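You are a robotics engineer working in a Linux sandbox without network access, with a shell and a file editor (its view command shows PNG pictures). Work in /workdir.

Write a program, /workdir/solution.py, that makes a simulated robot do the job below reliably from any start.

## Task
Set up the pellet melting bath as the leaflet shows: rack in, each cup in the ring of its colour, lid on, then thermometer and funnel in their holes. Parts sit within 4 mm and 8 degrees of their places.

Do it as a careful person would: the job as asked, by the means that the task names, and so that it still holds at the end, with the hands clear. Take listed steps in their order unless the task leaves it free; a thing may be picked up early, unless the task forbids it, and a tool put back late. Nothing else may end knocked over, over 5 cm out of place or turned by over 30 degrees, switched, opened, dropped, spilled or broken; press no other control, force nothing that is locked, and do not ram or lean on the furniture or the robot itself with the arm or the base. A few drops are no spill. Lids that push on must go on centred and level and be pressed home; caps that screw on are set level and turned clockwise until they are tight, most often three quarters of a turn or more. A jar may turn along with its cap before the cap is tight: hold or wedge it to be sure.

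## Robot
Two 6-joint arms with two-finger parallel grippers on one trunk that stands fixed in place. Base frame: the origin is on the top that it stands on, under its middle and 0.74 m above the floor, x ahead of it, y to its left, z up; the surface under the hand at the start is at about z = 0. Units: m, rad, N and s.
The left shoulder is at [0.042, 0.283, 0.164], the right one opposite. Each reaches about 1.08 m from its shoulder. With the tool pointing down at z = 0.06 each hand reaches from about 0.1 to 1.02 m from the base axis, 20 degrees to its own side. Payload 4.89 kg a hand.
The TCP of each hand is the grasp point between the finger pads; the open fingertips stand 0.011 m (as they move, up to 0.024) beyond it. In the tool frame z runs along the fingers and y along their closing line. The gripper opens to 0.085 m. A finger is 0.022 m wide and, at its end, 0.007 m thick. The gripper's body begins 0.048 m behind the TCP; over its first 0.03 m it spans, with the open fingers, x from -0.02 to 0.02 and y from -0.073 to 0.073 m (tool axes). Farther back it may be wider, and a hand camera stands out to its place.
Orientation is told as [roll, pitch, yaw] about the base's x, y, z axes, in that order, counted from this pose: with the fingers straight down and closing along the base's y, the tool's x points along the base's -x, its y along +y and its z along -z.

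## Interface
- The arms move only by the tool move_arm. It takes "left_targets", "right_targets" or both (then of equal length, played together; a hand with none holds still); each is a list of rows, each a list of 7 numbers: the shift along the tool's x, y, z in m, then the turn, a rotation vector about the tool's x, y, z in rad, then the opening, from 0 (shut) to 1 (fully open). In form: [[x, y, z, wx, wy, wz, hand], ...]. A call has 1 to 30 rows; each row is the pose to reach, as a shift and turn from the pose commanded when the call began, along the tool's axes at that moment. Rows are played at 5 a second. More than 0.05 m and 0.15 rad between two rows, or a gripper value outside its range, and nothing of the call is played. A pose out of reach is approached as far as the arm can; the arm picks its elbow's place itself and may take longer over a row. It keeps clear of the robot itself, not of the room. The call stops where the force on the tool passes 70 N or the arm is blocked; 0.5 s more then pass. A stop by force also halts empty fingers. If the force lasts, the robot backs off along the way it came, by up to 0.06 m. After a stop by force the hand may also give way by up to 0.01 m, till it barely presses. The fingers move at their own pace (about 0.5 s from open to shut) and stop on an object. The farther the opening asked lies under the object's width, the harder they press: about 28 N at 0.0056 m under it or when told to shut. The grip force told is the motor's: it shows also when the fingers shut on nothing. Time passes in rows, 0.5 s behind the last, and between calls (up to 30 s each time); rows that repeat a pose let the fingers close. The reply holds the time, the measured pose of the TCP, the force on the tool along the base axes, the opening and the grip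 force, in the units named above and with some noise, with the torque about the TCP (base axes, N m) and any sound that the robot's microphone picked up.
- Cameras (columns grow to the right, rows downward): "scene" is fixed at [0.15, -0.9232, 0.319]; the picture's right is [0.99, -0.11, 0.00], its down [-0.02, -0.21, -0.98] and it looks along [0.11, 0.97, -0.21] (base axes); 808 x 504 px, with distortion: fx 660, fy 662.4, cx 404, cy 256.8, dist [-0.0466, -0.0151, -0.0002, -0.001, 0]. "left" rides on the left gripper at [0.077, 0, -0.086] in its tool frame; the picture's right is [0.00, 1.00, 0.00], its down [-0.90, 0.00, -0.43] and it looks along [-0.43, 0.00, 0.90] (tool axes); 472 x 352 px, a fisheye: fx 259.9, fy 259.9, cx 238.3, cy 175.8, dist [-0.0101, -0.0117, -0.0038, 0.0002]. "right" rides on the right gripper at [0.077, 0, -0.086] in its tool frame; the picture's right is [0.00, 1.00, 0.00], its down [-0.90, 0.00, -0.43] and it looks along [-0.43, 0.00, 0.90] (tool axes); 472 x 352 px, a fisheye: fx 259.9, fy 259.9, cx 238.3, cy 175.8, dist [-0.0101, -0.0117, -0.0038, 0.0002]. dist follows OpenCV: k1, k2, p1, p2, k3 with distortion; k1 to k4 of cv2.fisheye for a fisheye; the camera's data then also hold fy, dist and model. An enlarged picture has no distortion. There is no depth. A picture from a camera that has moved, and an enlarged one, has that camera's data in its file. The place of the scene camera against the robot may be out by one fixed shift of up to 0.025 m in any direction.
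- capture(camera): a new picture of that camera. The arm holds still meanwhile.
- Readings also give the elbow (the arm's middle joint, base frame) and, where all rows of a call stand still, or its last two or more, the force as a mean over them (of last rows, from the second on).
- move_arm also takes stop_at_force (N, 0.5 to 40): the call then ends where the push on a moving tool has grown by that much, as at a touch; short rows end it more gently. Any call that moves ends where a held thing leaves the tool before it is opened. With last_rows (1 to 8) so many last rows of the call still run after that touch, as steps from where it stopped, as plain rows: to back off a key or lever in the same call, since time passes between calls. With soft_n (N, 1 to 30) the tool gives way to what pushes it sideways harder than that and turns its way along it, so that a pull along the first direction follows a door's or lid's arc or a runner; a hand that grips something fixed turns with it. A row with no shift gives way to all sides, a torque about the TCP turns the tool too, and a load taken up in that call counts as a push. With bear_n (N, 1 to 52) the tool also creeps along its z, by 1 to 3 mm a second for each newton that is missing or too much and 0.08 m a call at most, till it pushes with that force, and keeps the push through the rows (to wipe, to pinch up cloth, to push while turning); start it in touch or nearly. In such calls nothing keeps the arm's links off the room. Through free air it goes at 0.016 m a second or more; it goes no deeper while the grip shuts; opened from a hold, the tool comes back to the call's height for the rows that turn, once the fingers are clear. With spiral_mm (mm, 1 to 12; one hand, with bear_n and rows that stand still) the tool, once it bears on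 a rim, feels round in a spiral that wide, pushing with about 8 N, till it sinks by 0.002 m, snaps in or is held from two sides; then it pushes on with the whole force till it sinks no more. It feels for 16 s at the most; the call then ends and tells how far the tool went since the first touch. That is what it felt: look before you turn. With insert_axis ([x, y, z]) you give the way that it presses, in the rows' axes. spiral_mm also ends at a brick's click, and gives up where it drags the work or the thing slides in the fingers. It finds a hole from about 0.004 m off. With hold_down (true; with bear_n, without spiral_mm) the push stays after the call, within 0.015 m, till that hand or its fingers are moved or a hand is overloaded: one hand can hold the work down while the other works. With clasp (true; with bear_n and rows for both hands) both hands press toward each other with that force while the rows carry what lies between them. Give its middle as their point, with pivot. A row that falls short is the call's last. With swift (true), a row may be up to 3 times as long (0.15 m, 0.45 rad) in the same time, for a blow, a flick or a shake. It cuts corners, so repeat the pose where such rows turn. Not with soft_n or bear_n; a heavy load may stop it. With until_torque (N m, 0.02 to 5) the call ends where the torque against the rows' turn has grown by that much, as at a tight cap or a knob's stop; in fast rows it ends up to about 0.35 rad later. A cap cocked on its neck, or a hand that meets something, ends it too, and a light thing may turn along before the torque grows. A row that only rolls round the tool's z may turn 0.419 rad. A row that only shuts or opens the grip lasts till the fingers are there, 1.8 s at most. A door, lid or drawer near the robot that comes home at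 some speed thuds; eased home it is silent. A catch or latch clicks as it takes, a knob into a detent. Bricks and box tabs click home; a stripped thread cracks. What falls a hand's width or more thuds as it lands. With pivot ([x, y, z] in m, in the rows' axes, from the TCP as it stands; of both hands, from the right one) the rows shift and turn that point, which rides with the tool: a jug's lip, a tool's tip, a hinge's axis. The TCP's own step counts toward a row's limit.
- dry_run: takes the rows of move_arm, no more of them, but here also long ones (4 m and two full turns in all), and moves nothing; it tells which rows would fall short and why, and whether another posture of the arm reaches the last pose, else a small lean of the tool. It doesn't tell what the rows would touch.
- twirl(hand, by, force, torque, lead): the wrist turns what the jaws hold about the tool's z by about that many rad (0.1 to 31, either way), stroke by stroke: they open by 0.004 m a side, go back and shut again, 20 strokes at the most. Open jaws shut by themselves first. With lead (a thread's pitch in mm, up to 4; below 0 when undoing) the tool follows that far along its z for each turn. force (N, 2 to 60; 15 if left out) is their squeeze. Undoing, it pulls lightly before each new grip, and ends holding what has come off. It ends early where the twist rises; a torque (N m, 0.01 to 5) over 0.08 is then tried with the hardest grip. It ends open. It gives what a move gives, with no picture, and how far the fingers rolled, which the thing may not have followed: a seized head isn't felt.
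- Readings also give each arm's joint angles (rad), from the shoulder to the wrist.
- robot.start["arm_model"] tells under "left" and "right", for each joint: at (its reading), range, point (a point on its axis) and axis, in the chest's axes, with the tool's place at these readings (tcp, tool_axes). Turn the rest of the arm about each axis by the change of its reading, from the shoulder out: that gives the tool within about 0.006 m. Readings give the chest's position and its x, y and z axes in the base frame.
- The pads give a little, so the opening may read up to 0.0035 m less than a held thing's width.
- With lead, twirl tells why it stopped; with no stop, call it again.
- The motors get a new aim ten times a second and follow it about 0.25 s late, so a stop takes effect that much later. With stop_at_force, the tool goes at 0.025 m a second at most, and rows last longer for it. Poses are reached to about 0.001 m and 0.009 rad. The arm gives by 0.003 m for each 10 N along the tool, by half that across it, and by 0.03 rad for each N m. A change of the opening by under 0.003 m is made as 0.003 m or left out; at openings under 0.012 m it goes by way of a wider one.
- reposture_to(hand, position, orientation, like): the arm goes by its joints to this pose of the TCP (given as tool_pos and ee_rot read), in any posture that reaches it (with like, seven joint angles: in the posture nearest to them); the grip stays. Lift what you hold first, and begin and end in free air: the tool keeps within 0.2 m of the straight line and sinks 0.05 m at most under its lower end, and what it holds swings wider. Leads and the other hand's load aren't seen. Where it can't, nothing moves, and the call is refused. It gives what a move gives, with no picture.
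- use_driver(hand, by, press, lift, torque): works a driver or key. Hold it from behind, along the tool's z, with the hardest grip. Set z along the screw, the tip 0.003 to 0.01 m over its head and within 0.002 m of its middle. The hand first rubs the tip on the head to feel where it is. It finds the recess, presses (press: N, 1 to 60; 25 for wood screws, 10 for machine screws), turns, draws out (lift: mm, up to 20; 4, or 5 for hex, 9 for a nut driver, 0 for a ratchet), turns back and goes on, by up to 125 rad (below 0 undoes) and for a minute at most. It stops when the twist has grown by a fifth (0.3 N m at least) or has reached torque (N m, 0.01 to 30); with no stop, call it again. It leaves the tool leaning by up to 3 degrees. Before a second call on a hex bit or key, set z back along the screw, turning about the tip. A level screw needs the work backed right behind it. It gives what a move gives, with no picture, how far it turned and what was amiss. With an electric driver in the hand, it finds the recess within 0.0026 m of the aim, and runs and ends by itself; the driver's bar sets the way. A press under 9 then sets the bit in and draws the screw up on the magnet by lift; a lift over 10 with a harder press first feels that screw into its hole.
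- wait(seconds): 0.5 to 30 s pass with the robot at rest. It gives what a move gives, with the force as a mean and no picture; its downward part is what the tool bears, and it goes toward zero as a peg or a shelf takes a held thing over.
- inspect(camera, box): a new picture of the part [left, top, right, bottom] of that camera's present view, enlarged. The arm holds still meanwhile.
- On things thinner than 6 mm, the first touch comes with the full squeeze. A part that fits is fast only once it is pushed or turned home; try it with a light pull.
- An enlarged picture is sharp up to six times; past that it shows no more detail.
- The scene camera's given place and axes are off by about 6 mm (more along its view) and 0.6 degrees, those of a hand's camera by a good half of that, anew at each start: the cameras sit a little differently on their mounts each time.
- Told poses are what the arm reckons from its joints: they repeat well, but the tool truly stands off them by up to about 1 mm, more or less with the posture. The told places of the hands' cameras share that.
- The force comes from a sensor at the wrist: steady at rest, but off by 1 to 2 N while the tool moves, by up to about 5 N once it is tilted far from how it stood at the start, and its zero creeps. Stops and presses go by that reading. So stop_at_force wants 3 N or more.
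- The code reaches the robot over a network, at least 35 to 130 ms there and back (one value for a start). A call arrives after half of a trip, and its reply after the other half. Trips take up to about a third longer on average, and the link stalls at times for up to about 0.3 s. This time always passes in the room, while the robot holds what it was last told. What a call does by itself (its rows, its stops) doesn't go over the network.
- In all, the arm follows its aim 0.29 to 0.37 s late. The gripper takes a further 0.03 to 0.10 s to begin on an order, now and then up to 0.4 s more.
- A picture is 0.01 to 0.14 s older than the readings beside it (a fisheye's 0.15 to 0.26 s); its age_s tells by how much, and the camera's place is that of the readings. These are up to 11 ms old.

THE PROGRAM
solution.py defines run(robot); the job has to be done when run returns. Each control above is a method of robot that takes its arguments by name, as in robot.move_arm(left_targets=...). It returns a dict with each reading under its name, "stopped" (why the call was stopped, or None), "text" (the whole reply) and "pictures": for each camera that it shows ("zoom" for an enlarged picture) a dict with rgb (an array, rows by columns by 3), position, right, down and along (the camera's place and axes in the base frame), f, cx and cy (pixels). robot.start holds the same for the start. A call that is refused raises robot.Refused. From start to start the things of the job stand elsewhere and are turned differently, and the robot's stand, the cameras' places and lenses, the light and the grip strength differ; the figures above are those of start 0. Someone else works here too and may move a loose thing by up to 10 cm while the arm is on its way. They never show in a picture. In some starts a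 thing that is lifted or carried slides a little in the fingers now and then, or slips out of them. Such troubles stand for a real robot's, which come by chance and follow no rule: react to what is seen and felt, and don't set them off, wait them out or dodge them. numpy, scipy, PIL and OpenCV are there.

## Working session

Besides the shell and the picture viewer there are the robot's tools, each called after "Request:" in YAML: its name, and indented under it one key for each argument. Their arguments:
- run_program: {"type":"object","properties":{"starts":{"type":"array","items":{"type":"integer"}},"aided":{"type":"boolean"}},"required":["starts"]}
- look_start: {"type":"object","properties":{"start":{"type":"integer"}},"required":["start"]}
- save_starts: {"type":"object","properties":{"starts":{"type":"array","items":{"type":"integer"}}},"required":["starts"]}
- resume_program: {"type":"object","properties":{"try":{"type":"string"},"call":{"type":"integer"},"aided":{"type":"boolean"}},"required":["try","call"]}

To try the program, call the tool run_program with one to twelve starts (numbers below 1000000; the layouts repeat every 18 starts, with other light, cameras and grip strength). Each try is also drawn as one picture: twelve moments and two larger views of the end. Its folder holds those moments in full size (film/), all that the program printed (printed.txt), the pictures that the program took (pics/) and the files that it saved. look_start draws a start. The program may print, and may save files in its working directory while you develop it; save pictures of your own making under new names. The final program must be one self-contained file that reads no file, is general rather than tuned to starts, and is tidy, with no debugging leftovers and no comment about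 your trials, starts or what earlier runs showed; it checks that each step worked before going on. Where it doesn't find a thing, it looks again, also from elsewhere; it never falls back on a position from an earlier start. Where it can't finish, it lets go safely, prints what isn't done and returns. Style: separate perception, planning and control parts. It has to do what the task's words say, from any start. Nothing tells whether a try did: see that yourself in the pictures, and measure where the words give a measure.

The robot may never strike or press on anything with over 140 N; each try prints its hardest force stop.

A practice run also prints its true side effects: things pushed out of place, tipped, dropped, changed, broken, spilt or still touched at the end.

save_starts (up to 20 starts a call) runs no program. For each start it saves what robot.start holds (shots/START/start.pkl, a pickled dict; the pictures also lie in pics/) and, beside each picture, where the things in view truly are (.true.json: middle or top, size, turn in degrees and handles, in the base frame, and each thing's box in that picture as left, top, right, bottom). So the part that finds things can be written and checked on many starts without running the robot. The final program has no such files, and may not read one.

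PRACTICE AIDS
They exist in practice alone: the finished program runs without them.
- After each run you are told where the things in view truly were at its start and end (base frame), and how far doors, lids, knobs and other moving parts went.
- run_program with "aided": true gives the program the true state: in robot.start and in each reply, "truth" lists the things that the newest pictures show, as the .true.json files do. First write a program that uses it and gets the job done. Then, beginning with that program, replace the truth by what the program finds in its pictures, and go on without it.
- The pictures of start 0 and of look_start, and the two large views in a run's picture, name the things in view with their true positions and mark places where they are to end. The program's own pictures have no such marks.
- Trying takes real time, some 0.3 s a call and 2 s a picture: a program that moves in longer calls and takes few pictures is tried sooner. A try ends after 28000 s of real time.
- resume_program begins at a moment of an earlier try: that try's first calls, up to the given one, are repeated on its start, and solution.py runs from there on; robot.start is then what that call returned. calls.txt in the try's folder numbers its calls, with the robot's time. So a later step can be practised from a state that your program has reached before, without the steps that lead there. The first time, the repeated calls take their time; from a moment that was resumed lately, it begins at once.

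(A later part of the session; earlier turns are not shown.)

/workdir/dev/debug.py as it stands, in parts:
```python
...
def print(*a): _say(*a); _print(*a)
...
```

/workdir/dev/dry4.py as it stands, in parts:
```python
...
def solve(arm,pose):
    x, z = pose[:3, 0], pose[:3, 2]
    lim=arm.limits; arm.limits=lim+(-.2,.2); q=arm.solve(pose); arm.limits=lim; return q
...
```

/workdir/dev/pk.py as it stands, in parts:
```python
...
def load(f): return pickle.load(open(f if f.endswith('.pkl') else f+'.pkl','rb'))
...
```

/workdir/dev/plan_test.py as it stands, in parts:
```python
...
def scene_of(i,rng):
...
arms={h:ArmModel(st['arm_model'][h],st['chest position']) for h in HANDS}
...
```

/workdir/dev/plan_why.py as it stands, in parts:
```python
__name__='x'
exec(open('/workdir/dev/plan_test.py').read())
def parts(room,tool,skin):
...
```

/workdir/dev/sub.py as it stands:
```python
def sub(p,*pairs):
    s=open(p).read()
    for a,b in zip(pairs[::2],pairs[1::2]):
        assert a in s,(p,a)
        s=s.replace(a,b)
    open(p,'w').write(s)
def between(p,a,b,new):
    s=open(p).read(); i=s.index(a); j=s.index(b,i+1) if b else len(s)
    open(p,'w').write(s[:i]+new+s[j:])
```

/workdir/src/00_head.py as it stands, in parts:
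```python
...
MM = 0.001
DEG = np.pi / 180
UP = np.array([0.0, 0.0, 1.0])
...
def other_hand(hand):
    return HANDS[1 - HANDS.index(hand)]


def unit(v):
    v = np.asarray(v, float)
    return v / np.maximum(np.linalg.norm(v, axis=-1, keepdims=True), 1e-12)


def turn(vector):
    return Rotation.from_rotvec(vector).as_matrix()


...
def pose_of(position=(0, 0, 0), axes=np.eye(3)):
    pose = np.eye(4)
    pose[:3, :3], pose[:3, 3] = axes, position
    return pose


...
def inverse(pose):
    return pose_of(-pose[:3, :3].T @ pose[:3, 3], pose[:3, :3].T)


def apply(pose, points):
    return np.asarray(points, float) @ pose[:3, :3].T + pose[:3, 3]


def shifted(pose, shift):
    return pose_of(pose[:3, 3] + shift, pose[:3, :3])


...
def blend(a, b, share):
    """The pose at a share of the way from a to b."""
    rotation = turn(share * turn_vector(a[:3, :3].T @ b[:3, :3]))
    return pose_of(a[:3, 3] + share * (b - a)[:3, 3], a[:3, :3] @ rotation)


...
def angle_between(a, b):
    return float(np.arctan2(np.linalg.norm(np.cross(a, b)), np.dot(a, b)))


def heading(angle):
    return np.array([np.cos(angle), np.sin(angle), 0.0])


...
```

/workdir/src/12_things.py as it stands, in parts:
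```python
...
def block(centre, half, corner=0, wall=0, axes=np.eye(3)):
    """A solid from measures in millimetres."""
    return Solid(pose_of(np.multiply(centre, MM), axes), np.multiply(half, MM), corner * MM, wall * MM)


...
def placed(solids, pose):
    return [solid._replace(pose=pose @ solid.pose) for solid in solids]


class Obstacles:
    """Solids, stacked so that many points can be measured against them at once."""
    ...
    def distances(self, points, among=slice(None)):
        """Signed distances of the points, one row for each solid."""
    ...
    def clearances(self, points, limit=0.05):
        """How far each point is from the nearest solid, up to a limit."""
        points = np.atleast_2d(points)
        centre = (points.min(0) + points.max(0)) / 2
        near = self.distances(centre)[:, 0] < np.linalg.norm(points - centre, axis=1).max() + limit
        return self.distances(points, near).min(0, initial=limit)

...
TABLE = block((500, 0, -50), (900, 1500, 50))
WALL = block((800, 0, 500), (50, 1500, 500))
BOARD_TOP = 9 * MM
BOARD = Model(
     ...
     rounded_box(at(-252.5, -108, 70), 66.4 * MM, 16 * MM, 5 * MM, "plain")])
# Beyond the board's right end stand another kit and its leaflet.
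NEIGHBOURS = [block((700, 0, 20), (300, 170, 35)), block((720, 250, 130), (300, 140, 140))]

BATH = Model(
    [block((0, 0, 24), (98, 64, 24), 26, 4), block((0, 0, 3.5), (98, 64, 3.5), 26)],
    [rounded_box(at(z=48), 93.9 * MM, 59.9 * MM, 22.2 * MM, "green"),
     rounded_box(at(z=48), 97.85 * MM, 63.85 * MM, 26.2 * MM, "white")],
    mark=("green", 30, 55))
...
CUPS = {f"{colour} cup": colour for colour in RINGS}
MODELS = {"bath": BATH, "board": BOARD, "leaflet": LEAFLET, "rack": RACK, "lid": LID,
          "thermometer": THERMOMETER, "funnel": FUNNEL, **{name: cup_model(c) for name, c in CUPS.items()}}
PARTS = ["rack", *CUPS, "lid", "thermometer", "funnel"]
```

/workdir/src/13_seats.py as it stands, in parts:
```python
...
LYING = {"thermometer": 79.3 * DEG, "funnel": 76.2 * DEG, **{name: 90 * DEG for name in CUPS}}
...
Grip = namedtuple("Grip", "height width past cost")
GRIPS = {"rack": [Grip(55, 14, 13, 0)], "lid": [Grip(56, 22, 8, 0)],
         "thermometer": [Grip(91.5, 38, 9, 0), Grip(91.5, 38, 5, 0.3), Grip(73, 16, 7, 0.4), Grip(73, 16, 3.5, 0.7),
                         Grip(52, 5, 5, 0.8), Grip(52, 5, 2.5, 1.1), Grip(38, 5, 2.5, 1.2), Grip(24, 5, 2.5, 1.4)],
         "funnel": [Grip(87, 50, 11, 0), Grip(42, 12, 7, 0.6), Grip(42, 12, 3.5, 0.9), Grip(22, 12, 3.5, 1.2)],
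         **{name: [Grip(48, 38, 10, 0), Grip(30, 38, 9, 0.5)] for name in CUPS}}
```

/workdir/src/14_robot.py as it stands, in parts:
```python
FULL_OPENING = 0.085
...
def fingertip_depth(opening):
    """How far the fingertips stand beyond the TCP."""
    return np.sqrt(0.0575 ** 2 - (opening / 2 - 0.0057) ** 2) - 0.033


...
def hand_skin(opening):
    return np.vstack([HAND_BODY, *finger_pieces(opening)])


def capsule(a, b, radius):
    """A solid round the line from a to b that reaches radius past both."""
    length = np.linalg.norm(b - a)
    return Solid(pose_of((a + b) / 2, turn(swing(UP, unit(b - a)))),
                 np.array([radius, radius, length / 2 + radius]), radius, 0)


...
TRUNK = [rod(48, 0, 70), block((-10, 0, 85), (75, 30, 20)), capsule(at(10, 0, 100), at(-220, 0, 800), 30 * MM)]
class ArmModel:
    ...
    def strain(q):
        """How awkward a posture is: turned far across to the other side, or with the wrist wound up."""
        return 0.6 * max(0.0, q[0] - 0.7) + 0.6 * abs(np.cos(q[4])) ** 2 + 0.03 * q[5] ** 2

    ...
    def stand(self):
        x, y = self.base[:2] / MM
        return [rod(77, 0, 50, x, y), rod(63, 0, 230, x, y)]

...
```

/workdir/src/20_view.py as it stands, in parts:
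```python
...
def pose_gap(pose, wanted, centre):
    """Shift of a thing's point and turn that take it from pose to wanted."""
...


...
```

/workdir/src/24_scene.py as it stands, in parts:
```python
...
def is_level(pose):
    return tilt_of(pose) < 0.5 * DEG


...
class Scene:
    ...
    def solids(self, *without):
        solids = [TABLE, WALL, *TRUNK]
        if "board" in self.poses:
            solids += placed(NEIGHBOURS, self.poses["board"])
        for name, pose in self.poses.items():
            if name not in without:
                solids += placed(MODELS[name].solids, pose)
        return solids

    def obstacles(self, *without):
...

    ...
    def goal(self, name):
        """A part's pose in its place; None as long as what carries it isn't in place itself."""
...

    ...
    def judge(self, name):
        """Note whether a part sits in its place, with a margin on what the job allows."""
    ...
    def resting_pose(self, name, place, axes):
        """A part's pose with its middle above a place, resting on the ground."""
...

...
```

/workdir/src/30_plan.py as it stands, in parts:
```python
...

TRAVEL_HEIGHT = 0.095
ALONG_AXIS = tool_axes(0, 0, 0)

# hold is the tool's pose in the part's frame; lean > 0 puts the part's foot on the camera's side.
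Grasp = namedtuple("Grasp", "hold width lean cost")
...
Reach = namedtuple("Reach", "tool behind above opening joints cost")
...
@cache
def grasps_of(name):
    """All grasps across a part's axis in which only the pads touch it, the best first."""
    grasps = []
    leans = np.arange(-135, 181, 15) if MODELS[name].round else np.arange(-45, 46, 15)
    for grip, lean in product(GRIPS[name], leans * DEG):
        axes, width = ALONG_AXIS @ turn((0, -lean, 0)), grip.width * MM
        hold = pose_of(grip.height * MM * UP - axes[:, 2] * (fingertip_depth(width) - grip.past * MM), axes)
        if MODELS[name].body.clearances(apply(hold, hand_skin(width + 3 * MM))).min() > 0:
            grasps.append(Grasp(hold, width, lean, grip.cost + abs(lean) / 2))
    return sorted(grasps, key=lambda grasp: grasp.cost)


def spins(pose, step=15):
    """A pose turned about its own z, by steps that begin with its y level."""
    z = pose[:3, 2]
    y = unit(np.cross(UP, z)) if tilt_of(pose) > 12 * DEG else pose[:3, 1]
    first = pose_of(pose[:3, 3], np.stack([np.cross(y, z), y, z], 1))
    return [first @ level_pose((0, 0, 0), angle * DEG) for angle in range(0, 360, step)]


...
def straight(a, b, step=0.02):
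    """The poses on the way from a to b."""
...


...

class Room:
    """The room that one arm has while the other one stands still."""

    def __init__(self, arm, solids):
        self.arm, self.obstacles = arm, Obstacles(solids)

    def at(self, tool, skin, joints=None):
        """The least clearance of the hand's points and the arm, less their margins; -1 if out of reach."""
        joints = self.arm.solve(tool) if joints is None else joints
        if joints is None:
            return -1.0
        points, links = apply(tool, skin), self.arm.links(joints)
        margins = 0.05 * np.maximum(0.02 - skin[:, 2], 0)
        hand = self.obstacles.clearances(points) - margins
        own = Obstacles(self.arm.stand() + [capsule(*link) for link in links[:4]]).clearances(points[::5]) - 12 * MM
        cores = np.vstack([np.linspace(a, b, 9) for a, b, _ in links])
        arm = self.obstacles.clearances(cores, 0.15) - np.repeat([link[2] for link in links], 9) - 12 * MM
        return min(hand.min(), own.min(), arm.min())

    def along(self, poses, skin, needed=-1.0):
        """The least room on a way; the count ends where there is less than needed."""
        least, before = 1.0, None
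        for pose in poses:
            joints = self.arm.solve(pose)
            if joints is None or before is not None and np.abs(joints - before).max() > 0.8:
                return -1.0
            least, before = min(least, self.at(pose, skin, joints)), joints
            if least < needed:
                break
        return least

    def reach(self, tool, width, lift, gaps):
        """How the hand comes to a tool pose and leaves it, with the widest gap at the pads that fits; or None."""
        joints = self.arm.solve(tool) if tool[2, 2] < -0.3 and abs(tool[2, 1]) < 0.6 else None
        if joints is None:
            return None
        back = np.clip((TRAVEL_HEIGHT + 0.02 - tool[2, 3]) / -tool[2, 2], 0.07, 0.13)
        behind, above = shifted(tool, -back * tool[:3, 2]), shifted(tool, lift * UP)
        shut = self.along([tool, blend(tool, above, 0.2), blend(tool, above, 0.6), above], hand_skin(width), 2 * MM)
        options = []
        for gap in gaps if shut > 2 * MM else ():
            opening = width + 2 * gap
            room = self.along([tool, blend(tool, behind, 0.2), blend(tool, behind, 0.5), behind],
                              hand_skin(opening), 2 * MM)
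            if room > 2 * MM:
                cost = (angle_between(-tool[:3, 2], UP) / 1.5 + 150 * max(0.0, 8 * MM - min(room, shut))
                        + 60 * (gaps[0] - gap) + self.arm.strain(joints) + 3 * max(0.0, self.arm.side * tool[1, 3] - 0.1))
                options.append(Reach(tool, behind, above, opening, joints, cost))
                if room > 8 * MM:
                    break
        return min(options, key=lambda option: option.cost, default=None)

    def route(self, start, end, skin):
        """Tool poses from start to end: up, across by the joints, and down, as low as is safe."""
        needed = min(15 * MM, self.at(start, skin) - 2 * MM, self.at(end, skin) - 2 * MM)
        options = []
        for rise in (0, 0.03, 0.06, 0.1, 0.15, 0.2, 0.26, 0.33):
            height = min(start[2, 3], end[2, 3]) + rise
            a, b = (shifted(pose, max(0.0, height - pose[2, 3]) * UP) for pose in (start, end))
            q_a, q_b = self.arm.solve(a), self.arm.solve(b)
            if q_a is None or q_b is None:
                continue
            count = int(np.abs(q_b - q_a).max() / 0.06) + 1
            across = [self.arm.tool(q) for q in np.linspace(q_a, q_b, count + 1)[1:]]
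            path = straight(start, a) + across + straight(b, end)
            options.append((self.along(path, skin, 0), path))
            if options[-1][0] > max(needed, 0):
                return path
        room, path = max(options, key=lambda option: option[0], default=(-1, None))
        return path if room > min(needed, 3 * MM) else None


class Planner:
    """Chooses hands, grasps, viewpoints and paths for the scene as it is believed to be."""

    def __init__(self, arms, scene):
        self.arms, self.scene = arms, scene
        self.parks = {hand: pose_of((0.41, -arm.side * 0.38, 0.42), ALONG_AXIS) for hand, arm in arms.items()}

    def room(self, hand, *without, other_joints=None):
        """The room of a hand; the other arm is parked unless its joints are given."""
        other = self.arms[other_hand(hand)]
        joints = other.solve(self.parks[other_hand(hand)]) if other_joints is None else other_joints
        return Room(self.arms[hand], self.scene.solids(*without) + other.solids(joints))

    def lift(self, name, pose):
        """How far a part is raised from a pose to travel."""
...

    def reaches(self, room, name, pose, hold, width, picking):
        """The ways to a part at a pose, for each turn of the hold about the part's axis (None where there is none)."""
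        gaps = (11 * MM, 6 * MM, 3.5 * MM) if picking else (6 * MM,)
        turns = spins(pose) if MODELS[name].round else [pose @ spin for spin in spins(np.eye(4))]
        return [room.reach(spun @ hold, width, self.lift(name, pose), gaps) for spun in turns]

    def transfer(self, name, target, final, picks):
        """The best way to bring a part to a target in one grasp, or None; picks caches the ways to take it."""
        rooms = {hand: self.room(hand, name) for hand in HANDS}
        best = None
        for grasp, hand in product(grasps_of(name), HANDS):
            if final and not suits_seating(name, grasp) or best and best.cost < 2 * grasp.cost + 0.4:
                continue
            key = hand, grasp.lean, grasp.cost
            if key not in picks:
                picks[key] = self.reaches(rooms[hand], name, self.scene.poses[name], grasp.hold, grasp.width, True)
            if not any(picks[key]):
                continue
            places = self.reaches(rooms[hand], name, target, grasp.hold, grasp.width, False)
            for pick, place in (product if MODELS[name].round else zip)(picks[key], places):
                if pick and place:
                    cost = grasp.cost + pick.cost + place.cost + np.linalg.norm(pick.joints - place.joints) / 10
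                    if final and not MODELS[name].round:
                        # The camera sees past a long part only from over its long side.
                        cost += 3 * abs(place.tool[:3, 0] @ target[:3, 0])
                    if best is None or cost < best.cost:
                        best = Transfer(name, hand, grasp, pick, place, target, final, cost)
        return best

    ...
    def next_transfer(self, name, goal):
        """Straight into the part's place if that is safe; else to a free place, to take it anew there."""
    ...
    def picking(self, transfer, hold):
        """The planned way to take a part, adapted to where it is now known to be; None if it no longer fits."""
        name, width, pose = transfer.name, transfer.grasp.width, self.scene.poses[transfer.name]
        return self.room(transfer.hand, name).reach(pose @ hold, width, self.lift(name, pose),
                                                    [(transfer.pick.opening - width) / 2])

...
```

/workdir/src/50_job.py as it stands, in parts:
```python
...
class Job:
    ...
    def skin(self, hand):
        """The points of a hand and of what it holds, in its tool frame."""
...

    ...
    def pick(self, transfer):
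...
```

```bash
cd /workdir; cat dev/plan_test.py; cp -r src src_bak12; python - <<'E'
exec(open('/workdir/dev/sub.py').read())
sub('src/12_things.py',"WALL = block((800, 0, 500), (50, 1500, 500))\n","",
"""# Beyond the board's right end stand another kit and its leaflet.
NEIGHBOURS = [block((700, 0, 20), (300, 170, 35)), block((720, 250, 130), (300, 140, 140))]""",
"""# In the board's frame: the wall behind it, and another kit with its leaflet beyond its right end.
WALL = block((0, 430, 500), (1500, 50, 520))
NEIGHBOURS = [block((700, 0, 20), (300, 170, 35)), block((720, 250, 130), (300, 140, 140))]""")
sub('src/24_scene.py',"[TABLE, WALL, *TRUNK]","[TABLE, *TRUNK]",'solids += placed(NEIGHBOURS, self.poses["board"])','solids += placed([WALL, *NEIGHBOURS], self.poses["board"])')
sub('src/13_seats.py',"""         **{name: [Grip(48, 38, 10, 0), Grip(30, 38, 9, 0.5)] for name in CUPS}}
""","""         **{name: [Grip(48, 38, 10, 0), Grip(30, 38, 9, 0.5)] for name in CUPS}}
# Grips with the pads on faces that look along the axis, to get a lying part out of a corner.
END_GRIPS = {"thermometer": [Grip(91.5, 11, -10, 1.5)], **{name: [Grip(30, 60, 9, 1.2)] for name in CUPS}}
""")
between('src/30_plan.py','@cache\ndef grasps_of','def spins','''@cache
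def grasps_of(name):
    """All grasps of a part in which only the pads touch it, the best first."""
    leans = np.arange(-135, 181, 15) if MODELS[name].round else np.arange(-45, 46, 15)
    options = [(grip, ALONG_AXIS @ turn((0, -lean, 0)), lean) for grip, lean in product(GRIPS[name], leans * DEG)]
    options += [(grip, turn((roll * DEG, 0, 0)), -90 * DEG) for grip, roll in product(END_GRIPS.get(name, ()), (90, -90))]
    grasps = []
    for grip, axes, lean in options:
        width = grip.width * MM
        hold = pose_of(grip.height * MM * UP - axes[:, 2] * (fingertip_depth(width) - grip.past * MM), axes)
        if MODELS[name].body.clearances(apply(hold, hand_skin(width + 3 * MM))).min() > 0:
            grasps.append(Grasp(hold, width, lean, grip.cost + abs(lean) / 2))
    return sorted(grasps, key=lambda grasp: grasp.cost)


''')
between('src/30_plan.py','class Room:','class Planner:','''class Room:
    """The room that one arm has while the other one stands still; shunned are tool poses that have failed."""

    def __init__(self, arm, solids, shunned):
        self.arm, self.obstacles, self.shunned = arm, Obstacles(solids), shunned

    def at(self, tool, skin, joints=None):
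        """The least clearance of the hand's points and the arm, less their margins; -1 if out of reach."""
        joints = self.arm.solve(tool) if joints is None else joints
        if joints is None:
            return -1.0
        points, links = apply(tool, skin), self.arm.links(joints)
        hand = self.obstacles.clearances(points) - 0.05 * np.maximum(0.02 - skin[:, 2], 0)
        cores = np.array([link[0] + share * (link[1] - link[0]) for link in links for share in np.arange(9) / 8])
        radii = np.repeat([link[2] for link in links], 9)
        arm = self.obstacles.clearances(cores, 0.15) - radii - 12 * MM
        # The robot keeps well clear of itself, and counts its gripper as fully open in that.
        body = Obstacles(self.arm.stand() + [capsule(*link) for link in links[:4]])
        own = min(body.clearances(np.vstack([points[::7], apply(tool, hand_skin(FULL_OPENING)[::7])])).min(),
                  (body.distances(cores[36:], slice(5)) - radii[36:]).min() - 6 * MM)
        return min(hand.min(), arm.min(), (own - 12 * MM) / 2)

    def along(self, poses, skin, needed=-1.0):
        """The least room on a way; the count ends where there is less than needed."""
        least, before = 1.0, None
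        for pose in poses:
            joints = self.arm.solve(pose)
            if joints is None or before is not None and np.abs(joints - before).max() > 0.8:
                return -1.0
            least, before = min(least, self.at(pose, skin, joints)), joints
            if least < needed:
                break
        return least

    def way_out(self, tool, width, lift, load):
        """Where the shut hand goes from a pose, and its room on the way: up, or with a load also up and back."""
        for back in (0,) if load is None else (0, 0.07, 0.13):
            above = shifted(tool, lift * UP - back * unit(tool[:3, 2] * (1, 1, 0)))
            poses = [blend(tool, above, share) for share in (0, 0.2, 0.6, 1)]
            room = self.along(poses, hand_skin(width), 2 * MM)
            if room > 2 * MM and (not back or all(self.obstacles.clearances(apply(pose, load)).min() > 2 * MM
                                                  for pose in poses[1:])):
                return above, room, 3 * back
        return None

    def reach(self, tool, width, lift, gaps, load=None):
        """How the hand comes to a tool pose and leaves it, with the widest gap at the pads that fits; or None."""
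        joints = self.arm.solve(tool) if tool[2, 2] < -0.3 and abs(tool[2, 1]) < 0.6 else None
        way_out = joints is not None and self.at(tool, hand_skin(width), joints) > 2 * MM and self.way_out(
            tool, width, lift, load)
        if not way_out:
            return None
        above, shut, cost = way_out
        cost += (angle_between(-tool[:3, 2], UP) / 1.5 + self.arm.strain(joints)
                 + 3 * max(0.0, self.arm.side * tool[1, 3] - 0.1)
                 + sum(2 * max(0.0, 1 - np.linalg.norm(pose_gap(tool, failed, np.zeros(3)) * (20, 20, 20, 2, 2, 2)))
                       for failed in self.shunned))
        back = np.clip((TRAVEL_HEIGHT + 0.02 - tool[2, 3]) / -tool[2, 2], 0.07, 0.13)
        behind, options = shifted(tool, -back * tool[:3, 2]), []
        for gap in gaps:
            opening = width + 2 * gap
            room = self.along([blend(tool, behind, share) for share in (0, 0.2, 0.5, 1)], hand_skin(opening), 2 * MM)
            if room > 2 * MM:
                narrowness = 150 * max(0.0, 8 * MM - min(room, shut)) + 60 * (gaps[0] - gap)
                options.append(Reach(tool, behind, above, opening, joints, cost + narrowness))
                if room > 8 * MM:
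                    break
        return min(options, key=lambda option: option.cost, default=None)

    def across(self, start, end):
        """The tool poses from start to end by the joints."""
        q_a, q_b = self.arm.solve(start), self.arm.solve(end)
        if q_a is None or q_b is None:
            return None
        return [self.arm.tool(q) for q in np.linspace(q_a, q_b, int(np.abs(q_b - q_a).max() / 0.06) + 2)[1:]]

    def routes(self, start, end, skin):
        """Paths from start to end, the best first: up, across and down; low if that is safe, else high or round."""
        needed = min(15 * MM, self.at(start, skin) - 2 * MM, self.at(end, skin) - 2 * MM)
        narrow = []
        for inward, rise in product((0, 0.4, 0.8), (0, 0.03, 0.06, 0.1, 0.15, 0.2, 0.26, 0.33)):
            height = min(start[2, 3], end[2, 3]) + rise
            a, b = (shifted(pose, max(0.0, height - pose[2, 3]) * UP + inward * (MIDDLE - pose[:3, 3]) * (1, 1, 0))
                    for pose in (start, end))
            across = self.across(a, b)
            if across:
                path = straight(start, a) + across + straight(b, end)
                room = self.along(path, skin, min(needed, 3 * MM))
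                if room > max(needed, 0):
                    yield path
                elif room > min(needed, 3 * MM):
                    narrow.append((room, path))
        yield from (path for _, path in sorted(narrow, key=lambda option: -option[0]))


''')
sub('src/30_plan.py',"TRAVEL_HEIGHT = 0.095\n","TRAVEL_HEIGHT = 0.095\n# A place where both arms move freely.\nMIDDLE = np.array([0.36, 0, 0])\n",
"        self.arms, self.scene = arms, scene\n","        self.arms, self.scene, self.shunned = arms, scene, {hand: [] for hand in arms}\n",
"other.solids(joints))","other.solids(joints), self.shunned[hand])",
"""        return [room.reach(spun @ hold, width, self.lift(name, pose), gaps) for spun in turns]""",
"""        load = apply(inverse(hold), MODELS[name].skin) if picking else None
        return [room.reach(spun @ hold, width, self.lift(name, pose), gaps, load) for spun in turns]""",
"key = hand, grasp.lean, grasp.cost","key = hand, grasp.hold.tobytes()",
"""                                                    [(transfer.pick.opening - width) / 2])""",
"""                                                    [(transfer.pick.opening - width) / 2],
                                                    apply(inverse(hold), MODELS[name].skin))""")
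E
export OMP_NUM_THREADS=1 OPENBLAS_NUM_THREADS=1; cat > dev/t3.py <<'E'
exec(open('/workdir/dev/lib.py').read())
B=pickle.load(open('/workdir/dev/bound.p','rb')); V={'body':[],'other':[],'ok':[]}
t=time.time()
for s,hand,tool,op,kind,J in B:
    o=other_hand(hand); room=Room(ARMS[hand],TRUNK+ARMS[o].solids(J[o]),[])
    V[kind].append(room.at(tool,hand_skin(round(op*.085,3))))
print((time.time()-t)/len(B))
for k,v in V.items(): v=np.array(v); print(k,len(v),[(v>x*MM).mean().round(3) for x in (-500,0,2,5,8,12,15)])
print([(n,len(grasps_of(n)),sum(abs(g.hold[2,1])>.9 for g in grasps_of(n))) for n in PARTS])
E
python dev/t3.py
```

```text
exec(open('/workdir/dev/lib.py').read())
def scene_of(i,rng):
    T={}
    for k in (i,i+18):
      for c in ['scene','left','right']:
        for t in json.load(open(f'shots/{k}/pics/000_{c}.true.json'))['things']: T[t['name']]=t
    sc=Scene()
    for n in ['bath','leaflet','lid','rack','funnel',*CUPS,'thermometer']:
        t=T.get(TRUE[n]) or dict(centre=[.169,.293,.011],yaw=0,tilt=79)
        if n=='bath' and TRUE[n] not in T: t=dict(centre=[.346,-.105,.033],yaw=-90,tilt=0)
        opts=[]
        for a in (range(0,360,10) if t['tilt'] else [0]):
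            ax=turn(t['tilt']*DEG*heading(a*DEG))@turn(t['yaw']*DEG*UP); p=pose_of(np.array(t['centre'])-ax@(0,0,MID[n]*MM),ax)
            opts.append((abs(overlap(MODELS[n],p,sc.obstacles()))+rng.random()*.001,p))
        sc.poses[n]=min(opts,key=lambda o:o[0])[1]
        if n=='bath': sc.poses['board']=sc.poses['bath']
    return sc
st=pickle.load(open('shots/0/start.pkl','rb'))
arms={h:ArmModel(st['arm_model'][h],st['chest position']) for h in HANDS}
if __name__=='__main__':
  for i in map(int,sys.argv[1:]):
    sc=scene_of(i,np.random.default_rng(i)); P=Planner(arms,sc); out=[]; t0=time.time()
    for k in range(14):
        w=[n for n in PARTS if n not in sc.seated]
        if not w: break
        b=sc.blockers(w[0]); n,g=(b[0],None) if b else (w[0],sc.goal(w[0]))
        try: t=P.next_transfer(n,g)
        except Setback as e: out.append('FAIL '+str(e)); break
        held=inverse(t.pick.tool)@sc.poses[n]
        r1=P.room(t.hand).route(P.parks[t.hand],t.pick.behind,hand_skin(t.pick.opening))
        lo=t.place.above if MODELS[n].round else shifted(t.place.above,0.02*UP-0.045*t.place.above[:3,0])
        r2=P.room(t.hand,n).route(t.pick.above,lo,np.vstack([hand_skin(t.grasp.width),apply(held,MODELS[n].skin)]))
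        out.append(f"{n[:5]}:{t.hand[0]}{'' if t.final else '(stage %d,%d)'%tuple(t.target[:2,3]/MM)}{'' if t.grasp.width==GRIPS[n][0].width*MM else ' w%d'%(t.grasp.width/MM)} b{t.grasp.lean/DEG:.0f} c{t.cost:.1f}{'' if r1 else ' NOROUTE1'}{'' if r2 else ' NOROUTE2'}")
        sc.poses[n]=t.target; sc.judge(n)
    print(i,' | '.join(out),'%.0fs'%(time.time()-t0),flush=True)
0.0018500771790270227
body 1020 [np.float64(0.892), np.float64(0.608), np.float64(0.444), np.float64(0.213), np.float64(0.042), np.float64(0.003), np.float64(0.0)]
other 247 [np.float64(0.947), np.float64(0.271), np.float64(0.247), np.float64(0.174), np.float64(0.121), np.float64(0.093), np.float64(0.057)]
ok 1066 [np.float64(0.962), np.float64(0.884), np.float64(0.872), np.float64(0.833), np.float64(0.788), np.float64(0.718), np.float64(0.682)]
[('rack', 7, np.int64(0)), ('yellow cup', 46, np.int64(2)), ('black cup', 46, np.int64(2)), ('white cup', 46, np.int64(2)), ('brown cup', 46, np.int64(2)), ('lid', 5, np.int64(0)), ('thermometer', 125, np.int64(2)), ('funnel', 64, np.int64(0))]
```

```bash
cd /workdir; export OMP_NUM_THREADS=1 OPENBLAS_NUM_THREADS=1; sed -i 's/r1=P.room(t.hand).route(\(.*\))$/r1=next(P.room(t.hand).routes(\1),None)/; s/r2=P.room(t.hand,n).route(\(.*\))$/r2=next(P.room(t.hand,n).routes(\1),None)/' dev/plan_test.py; cat > dev/plan_mc.py <<'E'
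__name__='x'
exec(open('/workdir/dev/plan_test.py').read())
def case(kind,seed):
    rng=np.random.default_rng(seed); i=int(rng.integers(18)); sc=scene_of(i,rng)
    name=list(CUPS)[rng.integers(4)] if kind in('cup','upcup') else kind
    for n in PARTS[:PARTS.index(name)]: sc.poses[n]=sc.goal(n); sc.judge(n)
    while True:
        place=np.array([rng.uniform(.1,.55),rng.uniform(-.45,.45)])
        ax=turn(LYING[name]*heading(rng.uniform(0,6.3))) if name in LYING and kind!='upcup' else turn(rng.uniform(0,6.3)*UP)
        p=sc.resting_pose(name,place,ax); pts=apply(p,MODELS[name].skin)
        obs=Obstacles(sc.solids(name)+arms['left'].stand()+arms['right'].stand())
        tall=Obstacles([s._replace(half=s.half+(0,0,.1)) for s in placed(BATH.solids[1:],sc.poses['bath'])])
        if obs.clearances(pts).min()>-.001 and tall.clearances(pts).min()>0 and place[0]<sc.poses['leaflet'][0,3]-.05: break
    sc.poses[name]=p; return i,sc,name,place
if sys.argv[1]!='lib':
  for seed in range(int(sys.argv[2]),int(sys.argv[3])):
    i,sc,name,place=case(sys.argv[1],seed); P=Planner(arms,sc); out=[]; t0=time.time(); z=sc.poses[name][:3,2]
    for k in range(5):
        if name in sc.seated: break
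        try: t=P.next_transfer(name,sc.goal(name))
        except Setback as e: out.append('FAIL'); break
        n=name; held=inverse(t.pick.tool)@sc.poses[n]
        r1=next(P.room(t.hand).routes(P.parks[t.hand],t.pick.behind,hand_skin(t.pick.opening)),None)
        lo=t.place.above if MODELS[n].round else shifted(t.place.above,0.02*UP-0.045*t.place.above[:3,0])
        r2=next(P.room(t.hand,n).routes(t.pick.above,lo,np.vstack([hand_skin(t.grasp.width),apply(held,MODELS[n].skin)])),None)
        out.append(f"{t.hand[0]}{'' if t.final else '(%d,%d%s)'%(*(t.target[:2,3]/MM),'' if is_level(t.target) else ' ly')} w{t.grasp.width/MM:.0f} b{t.grasp.lean/DEG:.0f} c{t.cost:.1f}{'' if r1 else ' NOROUTE1'}{'' if r2 else ' NOROUTE2'}")
        sc.poses[n]=t.target; sc.judge(n)
    else: out.append('LOOP')
    print(seed,'L%d'%i,(sc.poses['bath'][:2,3]/MM).round(),(place/MM).round(),'dir %d'%(np.arctan2(z[1],z[0])/DEG),' | '.join(out),'%.0fs'%(time.time()-t0),flush=True)
E
(timeout 560 python dev/plan_mc.py cup 0 80 > /tmp/mc_cup.txt &  timeout 560 python dev/plan_mc.py thermometer 0 60 > /tmp/mc_th.txt; wait); cat /tmp/mc_cup.txt | awk '{print}' | cut -c1-170 | head -50; grep -c . /tmp/mc_cup.txt /tmp/mc_th.txt; grep "FAIL\|NOROUTE\|LOOP" /tmp/mc_th.txt
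```

```text
0 L15 [ 346. -105.] [324.  26.] dir -166 l(479,130 ly) w60 b-90 c5.4 | l(479,160) w38 b30 c2.5 | l w38 b0 c0.2 6s
1 L8 [296. -55.] [ 474. -394.] dir -152 r(501,-361 ly) w38 b-90 c6.1 | r(479,-339) w38 b45 c3.1 | r w38 b-15 c1.1 6s
2 L15 [ 346. -105.] [233. 384.] dir -166 r(240,450 ly) w38 b105 c7.3 | l w38 b30 c2.9 2s
3 L14 [346. -55.] [ 495. -358.] dir -143 r(479,230 ly) w38 b-90 c5.3 | l(479,260) w38 b30 c2.4 | l w38 b0 c0.1 5s
4 L13 [346.  -5.] [ 104. -192.] dir 91 r(260,-319) w38 b-45 c3.0 | r w38 b0 c0.1 2s
5 L12 [ 346. -105.] [481. -89.] dir 109 l(479,190 ly) w38 b-90 c5.1 | l(479,220) w38 b30 c2.5 | l w38 b0 c0.4 5s
6 L8 [296. -55.] [426. 277.] dir -135 l(439,300) w38 b-60 c2.6 | l w38 b0 c0.2 2s
7 L17 [ 346. -105.] [498. 127.] dir 115 l(479,160) w38 b30 c2.7 | l w38 b0 c0.2 4s
8 L12 [ 346. -105.] [ 240. -174.] dir -167 r(338,221 ly) w38 b-90 c3.8 | l(359,200) w38 b-45 c2.6 | l w38 b0 c0.3 6s
9 L7 [ 346. -205.] [395. -14.] dir -179 l(509,100 ly) w38 b-90 c3.8 | l(479,100) w38 b45 c2.7 | r w38 b0 c0.1 6s
10 L13 [346.  -5.] [345. 417.] dir 12 l(319,420) w38 b45 c2.6 | l w38 b0 c0.3 1s
11 L2 [ 346. -105.] [540. 397.] dir 32 l(479,350 ly) w38 b75 c4.4 | l(479,360) w38 b30 c2.3 | l w38 b0 c0.2 4s
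12 L11 [346.  -5.] [370. 190.] dir 103 l(339,200) w38 b-60 c2.8 | l w38 b0 c0.1 2s
13 L16 [ 346. -105.] [259. -91.] dir -93 l(329,180 ly) w60 b-90 c5.2 | l(359,180) w38 b45 c2.6 | l w38 b0 c0.4 5s
14 L2 [ 346. -105.] [ 204. -167.] dir 89 r w38 b45 c3.2 0s
15 L16 [ 346. -105.] [ 486. -428.] dir 77 r(359,180) w38 b60 c3.6 | l w38 b0 c0.2 3s
16 L9 [ 346. -105.] [545. 212.] dir 98 l(479,300) w38 b30 c2.5 | l w38 b0 c0.2 2s
17 L13 [346.  -5.] [ 281. -295.] dir -86 r(260,-269 ly) w38 b-90 c4.8 | r(260,-319) w38 b45 c3.0 | r w38 b0 c0.1 4s
18 L16 [ 346. -105.] [137. 208.] dir -88 l(178,378 ly) w60 b-90 c5.8 | l w38 b30 c2.9 2s
19 L10 [ 346. -105.] [ 213. -416.] dir -23 r(359,200) w38 b-60 c3.8 | l w38 b0 c0.3 2s
20 L16 [ 346. -105.] [405.  92.] dir -5 l(359,180) w38 b60 c2.3 | l w38 b0 c0.3 2s
21 L5 [ 346. -105.] [410. 126.] dir 126 l(359,140) w38 b-60 c2.5 | r w38 b0 c0.3 4s
22 L13 [346.  -5.] [459. 210.] dir -56 l(479,350 ly) w38 b-90 c5.7 | l(479,360) w38 b-60 c2.7 | l w38 b0 c0.1 6s
23 L0 [ 346. -105.] [319. 150.] dir -32 l(359,300) w38 b45 c2.6 | l w38 b0 c0.2 3s
24 L6 [346. -55.] [ 250. -358.] dir -55 FAIL 2s
25 L9 [ 346. -105.] [ 233. -283.] dir 109 r(339,80) w38 b-60 c3.0 | l w38 b0 c0.1 2s
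26 L15 [ 346. -105.] [213. 348.] dir -11 l w38 b30 c2.8 1s
27 L0 [ 346. -105.] [201. 389.] dir 92 l(298,358 ly) w60 b-90 c5.3 | l w38 b30 c2.8 2s
28 L11 [346.  -5.] [487. 283.] dir -65 l(479,350 ly) w38 b75 c4.6 | l(479,380) w38 b30 c2.3 | l w38 b0 c0.2 5s
29 L16 [ 346. -105.] [ 238. -139.] dir 169 r(338,201 ly) w38 b-90 c4.9 | l(359,200) w38 b-45 c2.6 | l w38 b0 c0.2 7s
30 L1 [346.  -5.] [ 529. -215.] dir -110 l(318,158 ly) w38 b-90 c5.3 | l w38 b30 c3.1 3s
31 L9 [ 346. -105.] [537. 263.] dir -9 l(479,270 ly) w38 b90 c4.9 | l(479,300) w38 b30 c2.4 | l w38 b0 c0.4 6s
32 L15 [ 346. -105.] [393. 383.] dir 80 l w38 b30 c3.1 1s
33 L15 [ 346. -105.] [323. 283.] dir 156 l(329,180 ly) w38 b-90 c4.3 | l(359,180) w38 b45 c2.7 | l w38 b0 c0.3 5s
34 L1 [346.  -5.] [232. 442.] dir 73 l w38 b30 c2.9 1s
35 L1 [346.  -5.] [ 337. -315.] dir -157 r(318,158 ly) w38 b90 c5.8 | l w38 b30 c2.8 3s
36 L6 [346. -55.] [ 241. -326.] dir -42 FAIL 2s
37 L2 [ 346. -105.] [541. 260.] dir 121 l(479,240) w38 b30 c2.6 | l w38 b0 c0.2 4s
38 L4 [ 296. -105.] [ 184. -256.] dir -165 r(289,120 ly) w38 b-90 c4.8 | l(319,120) w38 b-45 c2.6 | l w38 b0 c0.4 5s
39 L17 [ 346. -105.] [162.  -4.] dir -99 l(200,320) w38 b-60 c3.8 | l w38 b-15 c1.1 4s
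40 L10 [ 346. -105.] [524. 401.] dir -167 l(479,400) w38 b-60 c2.4 | l w38 b0 c0.2 2s
41 L11 [346.  -5.] [ 500. -333.] dir -131 r(318,221 ly) w38 b-90 c4.8 | l(339,220) w38 b45 c2.8 | l w38 b0 c0.2 5s
42 L1 [346.  -5.] [ 163. -270.] dir -87 r(318,158 ly) w60 b-90 c6.0 | l w38 b30 c3.1 2s
43 L9 [ 346. -105.] [343. 316.] dir 14 l(319,300) w38 b45 c2.6 | l w38 b0 c0.2 2s
44 L12 [ 346. -105.] [124. 181.] dir 107 l(178,318 ly) w60 b-90 c6.1 | l w38 b30 c3.2 2s
45 L16 [ 346. -105.] [472. 185.] dir 96 l(479,200) w38 b30 c2.5 | l w38 b0 c0.2 4s
46 L9 [ 346. -105.] [211.  69.] dir -32 l(318,58 ly) w60 b-90 c5.0 | l(339,80) w38 b30 c2.6 | l w38 b0 c0.4 6s
47 L1 [346.  -5.] [123. 296.] dir 64 FAIL 2s
48 L2 [ 346. -105.] [ 246. -103.] dir -127 r(318,58 ly) w38 b75 c4.7 | l w38 b30 c3.1 3s
49 L0 [ 346. -105.] [417. 147.] dir -176 l(479,160) w38 b60 c3.0 | l w38 b0 c0.3 2s
/tmp/mc_cup.txt:80
/tmp/mc_th.txt:60
19 L10 [ 346. -105.] [ 213. -416.] dir -23 r w38 b60 c2.3 NOROUTE2 1s
38 L4 [ 296. -105.] [ 186. -388.] dir -5 r w38 b45 c1.8 NOROUTE2 2s
```

```bash
cd /workdir; grep "FAIL\|NOROUTE\|LOOP" /tmp/mc_cup.txt; head -60 /tmp/mc_th.txt | cut -c1-150
```

```text
24 L6 [346. -55.] [ 250. -358.] dir -55 FAIL 2s
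36 L6 [346. -55.] [ 241. -326.] dir -42 FAIL 2s
47 L1 [346.  -5.] [123. 296.] dir 64 FAIL 2s
53 L13 [346.  -5.] [143. 228.] dir 12 FAIL 2s
67 L14 [346. -55.] [168. 252.] dir -66 FAIL 2s
0 L15 [ 346. -105.] [324.  26.] dir -166 l(441,221 ly) w5 b-90 c5.5 | l w38 b60 c2.0 4s
1 L8 [296. -55.] [ 474. -394.] dir -152 r(518,-378 ly) w38 b-75 c3.9 | r w38 b45 c2.2 4s
2 L15 [ 346. -105.] [233. 384.] dir -166 l(241,438 ly) w16 b-90 c5.0 | l w38 b30 c1.8 6s
3 L14 [346. -55.] [ 495. -358.] dir -143 r w38 b60 c2.7 1s
4 L13 [346.  -5.] [ 104. -192.] dir 91 r w38 b45 c2.1 2s
5 L12 [ 346. -105.] [481. -89.] dir 109 r(245,-339 ly) w5 b-75 c4.6 | r w38 b45 c1.8 3s
6 L8 [296. -55.] [426. 277.] dir -135 l w38 b60 c2.8 3s
7 L17 [ 346. -105.] [498. 127.] dir 115 l w38 b60 c2.2 2s
8 L12 [ 346. -105.] [539. 103.] dir 2 l(441,221 ly) w11 b-90 c6.5 | l w38 b60 c2.0 3s
9 L7 [ 346. -205.] [395. -14.] dir -179 l(479,214 ly) w38 b75 c2.9 | l w38 b60 c2.1 4s
10 L13 [346.  -5.] [345. 417.] dir 12 l w38 b45 c1.8 1s
11 L2 [ 346. -105.] [540. 397.] dir 32 l w38 b60 c2.7 1s
12 L11 [346.  -5.] [370. 190.] dir 103 l w38 b45 c2.1 2s
13 L16 [ 346. -105.] [259. -91.] dir -93 r(225,-319 ly) w5 b75 c5.5 | r w38 b45 c1.8 4s
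14 L2 [ 346. -105.] [ 204. -167.] dir 89 r w38 b30 c1.8 3s
15 L16 [ 346. -105.] [ 486. -428.] dir 77 r w38 b60 c2.0 1s
16 L9 [ 346. -105.] [545. 212.] dir 98 l w38 b30 c2.1 3s
17 L13 [346.  -5.] [ 281. -295.] dir -86 r w38 b60 c2.7 1s
18 L16 [ 346. -105.] [ 249. -432.] dir 155 r(299,-325 ly) w38 b-105 c4.4 | r w38 b60 c2.0 4s
19 L10 [ 346. -105.] [ 213. -416.] dir -23 r w38 b60 c2.3 NOROUTE2 1s
20 L16 [ 346. -105.] [405.  92.] dir -5 r w38 b60 c1.8 1s
21 L5 [ 346. -105.] [410. 126.] dir 126 l w38 b60 c2.2 3s
22 L13 [346.  -5.] [459. 210.] dir -56 l w38 b60 c2.8 1s
23 L0 [ 346. -105.] [319. 150.] dir -32 l w38 b60 c1.9 2s
24 L6 [346. -55.] [ 250. -358.] dir -55 r w38 b60 c2.4 1s
25 L9 [ 346. -105.] [ 233. -283.] dir 109 r w38 b60 c2.0 1s
26 L15 [ 346. -105.] [ 384. -397.] dir 74 r w38 b60 c1.9 2s
27 L0 [ 346. -105.] [201. 389.] dir 92 l(145,340 ly) w11 b-90 c5.8 | l w38 b30 c1.7 5s
28 L11 [346.  -5.] [487. 283.] dir -65 l(441,398 ly) w38 b75 c2.5 | l w38 b45 c1.9 2s
29 L16 [ 346. -105.] [547. 304.] dir -134 l w38 b30 c2.2 2s
30 L1 [346.  -5.] [ 529. -215.] dir -110 r w38 b60 c2.2 1s
31 L9 [ 346. -105.] [537. 263.] dir -9 l(441,281 ly) w38 b75 c3.3 | l w38 b45 c2.0 2s
32 L15 [ 346. -105.] [393. 383.] dir 80 l w38 b30 c1.8 3s
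33 L15 [ 346. -105.] [323. 283.] dir 156 l(341,281 ly) w38 b-90 c3.4 | l w38 b30 c1.8 4s
34 L1 [346.  -5.] [ 392. -295.] dir 108 r w38 b45 c2.1 4s
35 L1 [346.  -5.] [ 337. -315.] dir -157 r(301,-318 ly) w38 b-90 c3.1 | r w38 b30 c1.8 5s
36 L6 [346. -55.] [245. -94.] dir 88 r(225,-239 ly) w5 b75 c4.8 | r w38 b45 c1.8 5s
37 L2 [ 346. -105.] [541. 260.] dir 121 l w38 b60 c2.1 3s
38 L4 [ 296. -105.] [ 186. -388.] dir -5 r w38 b45 c1.8 NOROUTE2 2s
39 L17 [ 346. -105.] [ 444. -392.] dir -68 r(225,-399 ly) w38 b75 c3.9 | r w38 b45 c1.8 3s
40 L10 [ 346. -105.] [524. 401.] dir -167 l(441,381 ly) w38 b-60 c3.2 | l w38 b45 c2.0 3s
41 L11 [346.  -5.] [ 500. -333.] dir -131 r(225,-279 ly) w38 b75 c3.4 | r w38 b45 c1.8 3s
42 L1 [346.  -5.] [ 274. -191.] dir 156 r w38 b60 c2.3 3s
43 L9 [ 346. -105.] [343. 316.] dir 14 l w38 b60 c1.9 2s
44 L12 [ 346. -105.] [124. 181.] dir 107 l(145,340 ly) w11 b-90 c5.7 | l w38 b30 c1.7 8s
45 L16 [ 346. -105.] [472. 185.] dir 96 l w38 b60 c2.1 3s
46 L9 [ 346. -105.] [211.  69.] dir -32 l(145,340 ly) w11 b-90 c5.8 | l w38 b30 c1.7 7s
47 L1 [346.  -5.] [123. 296.] dir 64 l(279,385 ly) w16 b-105 c5.9 | l w38 b30 c1.8 5s
48 L2 [ 346. -105.] [ 246. -103.] dir -127 r(225,-319 ly) w38 b-75 c3.7 | r w38 b45 c1.8 4s
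49 L0 [ 346. -105.] [417. 147.] dir -176 l w38 b60 c2.3 2s
50 L14 [346. -55.] [298. 364.] dir -21 l w38 b60 c1.9 4s
51 L6 [346. -55.] [114. 287.] dir -60 l w38 b60 c1.9 1s
52 L17 [ 346. -105.] [272. 214.] dir -9 l w38 b30 c1.7 4s
53 L13 [346.  -5.] [143. 228.] dir 12 l(299,365 ly) w38 b105 c5.4 | l w38 b30 c1.8 6s
54 L5 [ 346. -105.] [235.  18.] dir 59 l(225,-319 ly) w16 b-90 c5.2 | r w38 b45 c1.8 7s
55 L17 [ 346. -105.] [498. 104.] dir -25 l(441,298 ly) w38 b75 c3.3 | l w38 b45 c2.0 2s
56 L6 [346. -55.] [401.  92.] dir 135 l w38 b60 c2.2 3s
57 L1 [346.  -5.] [ 379. -311.] dir 18 r w38 b60 c2.6 2s
58 L9 [ 346. -105.] [437. 326.] dir 156 l w38 b60 c2.4 2s
59 L14 [346. -55.] [ 143. -155.] dir -10 r w38 b45 c1.8 3s
```

```bash
cd /workdir; export OMP_NUM_THREADS=1 OPENBLAS_NUM_THREADS=1; python - <<'E'
exec(open('/workdir/dev/sub.py').read())
sub('src/13_seats.py',"[Grip(48, 38, 10, 0), Grip(30, 38, 9, 0.5)] for name in CUPS}}","[Grip(48, 38, 10, 0), Grip(30, 38, 9, 0.5), Grip(57, 38, 4, 1), Grip(10, 38, 4, 1.1)]\n            for name in CUPS}}",
"""END_GRIPS = {"thermometer": [Grip(91.5, 11, -10, 1.5)], **{name: [Grip(30, 60, 9, 1.2)] for name in CUPS}}""",
"""END_GRIPS = {"thermometer": [Grip(91.5, 11, -10, 1.5)],
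             **{name: [Grip(30, 60, 9, 1.2), Grip(30, 60, -4, 1.8)] for name in CUPS}}""")
E
for s in 24 36 47 53 67; do python dev/plan_mc.py cup $s $((s+1)); done; cat > dev/t3.py <<'E'
import sys; sys.argv=['x','lib']
exec(open('/workdir/dev/plan_mc.py').read())
for seed in (19,38):
    i,sc,name,place=case('thermometer',seed); P=Planner(arms,sc); t=P.next_transfer(name,sc.goal(name))
    held=inverse(t.pick.tool)@sc.poses[name]; skin=np.vstack([hand_skin(t.grasp.width),apply(held,MODELS[name].skin)]); r=P.room(t.hand,name)
    print(t.pick.tool[:3,3],t.pick.above[:3,3],t.pick.tool[:3,2],t.pick.joints,r.at(t.pick.above,skin),r.at(t.place.above,skin),t.place.joints,t.place.above[:3,3])
    for inward, rise in product((0, 0.4, 0.8), (0, 0.06, 0.15, 0.26)):
        start,end=t.pick.above,t.place.above
        height = min(start[2, 3], end[2, 3]) + rise
        a, b = (shifted(pose, max(0.0, height - pose[2, 3]) * UP + inward * (MIDDLE - pose[:3, 3]) * (1, 1, 0)) for pose in (start, end))
        ac=r.across(a,b); print(inward,rise,r.along(straight(start,a),skin),ac and r.along(ac,skin),r.along(straight(b,end),skin))
E
python dev/t3.py
```

```text
24 L6 [346. -55.] [ 250. -358.] dir -55 FAIL 2s
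36 L6 [346. -55.] [ 241. -326.] dir -42 r(329,180 ly) w38 b-90 c6.1 | l w38 b45 c3.0 3s
47 L1 [346.  -5.] [123. 296.] dir 64 l(260,490 ly) w38 b-105 c6.3 | l w38 b30 c2.8 2s
53 L13 [346.  -5.] [143. 228.] dir 12 l(329,300 ly) w38 b90 c4.6 | l w38 b45 c3.0 3s
67 L14 [346. -55.] [168. 252.] dir -66 l(258,378 ly) w38 b75 c5.6 | l w38 b30 c2.7 3s
[ 0.25 -0.43  0.04] [ 0.25 -0.43  0.14] [-0.3   0.13 -0.94] [-0.69 -0.39  2.67  1.96  1.66 -0.27] 0.0038615414122725577 0.012999999999999942 [0.78 0.42 2.62 4.08 1.79 0.13] [ 0.34 -0.04  0.21]
0 0 0.0038615414122725577 -0.015356868243680495 0.012999999999999942
0 0.06 -0.005644883741388525 -0.008311115880726527 0.012999999999999942
0 0.15 -0.005801977926825548 0.019000000000000003 0.012999999999999942
0 0.26 -0.005815280317396152 0.019000000000000003 0.012999999999999942
0.4 0 0.003695965217133895 -0.017494581852204732 0.012999999999999942
0.4 0.06 -0.00035291766379385615 -0.017477863668000054 0.012999999999999942
0.4 0.15 -0.007293860552620346 0.019000000000000003 0.012999999999999942
0.4 0.26 -0.005809935005140732 0.019000000000000003 0.012999999999999942
0.8 0 -0.0033526916026272247 -0.017497288959102228 0.012999999999999942
0.8 0.06 0.002467910652422736 -0.01743424930775675 0.012999999999999942
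0.8 0.15 -0.002771164762620593 0.019000000000000003 0.012999999999999942
0.8 0.26 -0.005786266983095362 0.019000000000000003 0.012999999999999942
[ 0.23 -0.39  0.04] [ 0.23 -0.39  0.14] [-0.56  0.06 -0.83] [-0.41 -0.18  2.56  1.8   1.74 -0.25] -0.0003204403899291861 0.012999999999999942 [ 0.69  0.03  2.68  3.49  1.5  -0.07] [ 0.29 -0.04  0.21]
0 0 -0.0003204403899291861 -0.01654956090303346 0.012999999999999942
0 0.06 -0.011458628349957022 -0.017483505968964613 0.012999999999999942
0 0.15 -0.011643707536795446 0.010671828945060904 0.012999999999999942
0 0.26 -0.011658930197309713 0.019000000000000003 0.012999999999999942
0.4 0 0.0009617727203959699 -0.017488211357976 0.012999999999999942
0.4 0.06 -0.002826416727616533 -0.017489131110915282 0.012999999999999942
0.4 0.15 -0.005293292842627183 0.019000000000000003 0.012999999999999942
0.4 0.26 -0.007947874171116238 0.019000000000000003 0.012999999999999942
0.8 0 -0.0011379849106632235 -0.017464238692187897 0.012999999999999942
0.8 0.06 -0.0003426538520951636 -0.017350862130412342 0.012999999999999942
0.8 0.15 -0.0026599121738187046 0.019000000000000003 0.012999999999999942
0.8 0.26 -0.0046345933926754835 0.019000000000000003 0.012999999999999942
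```

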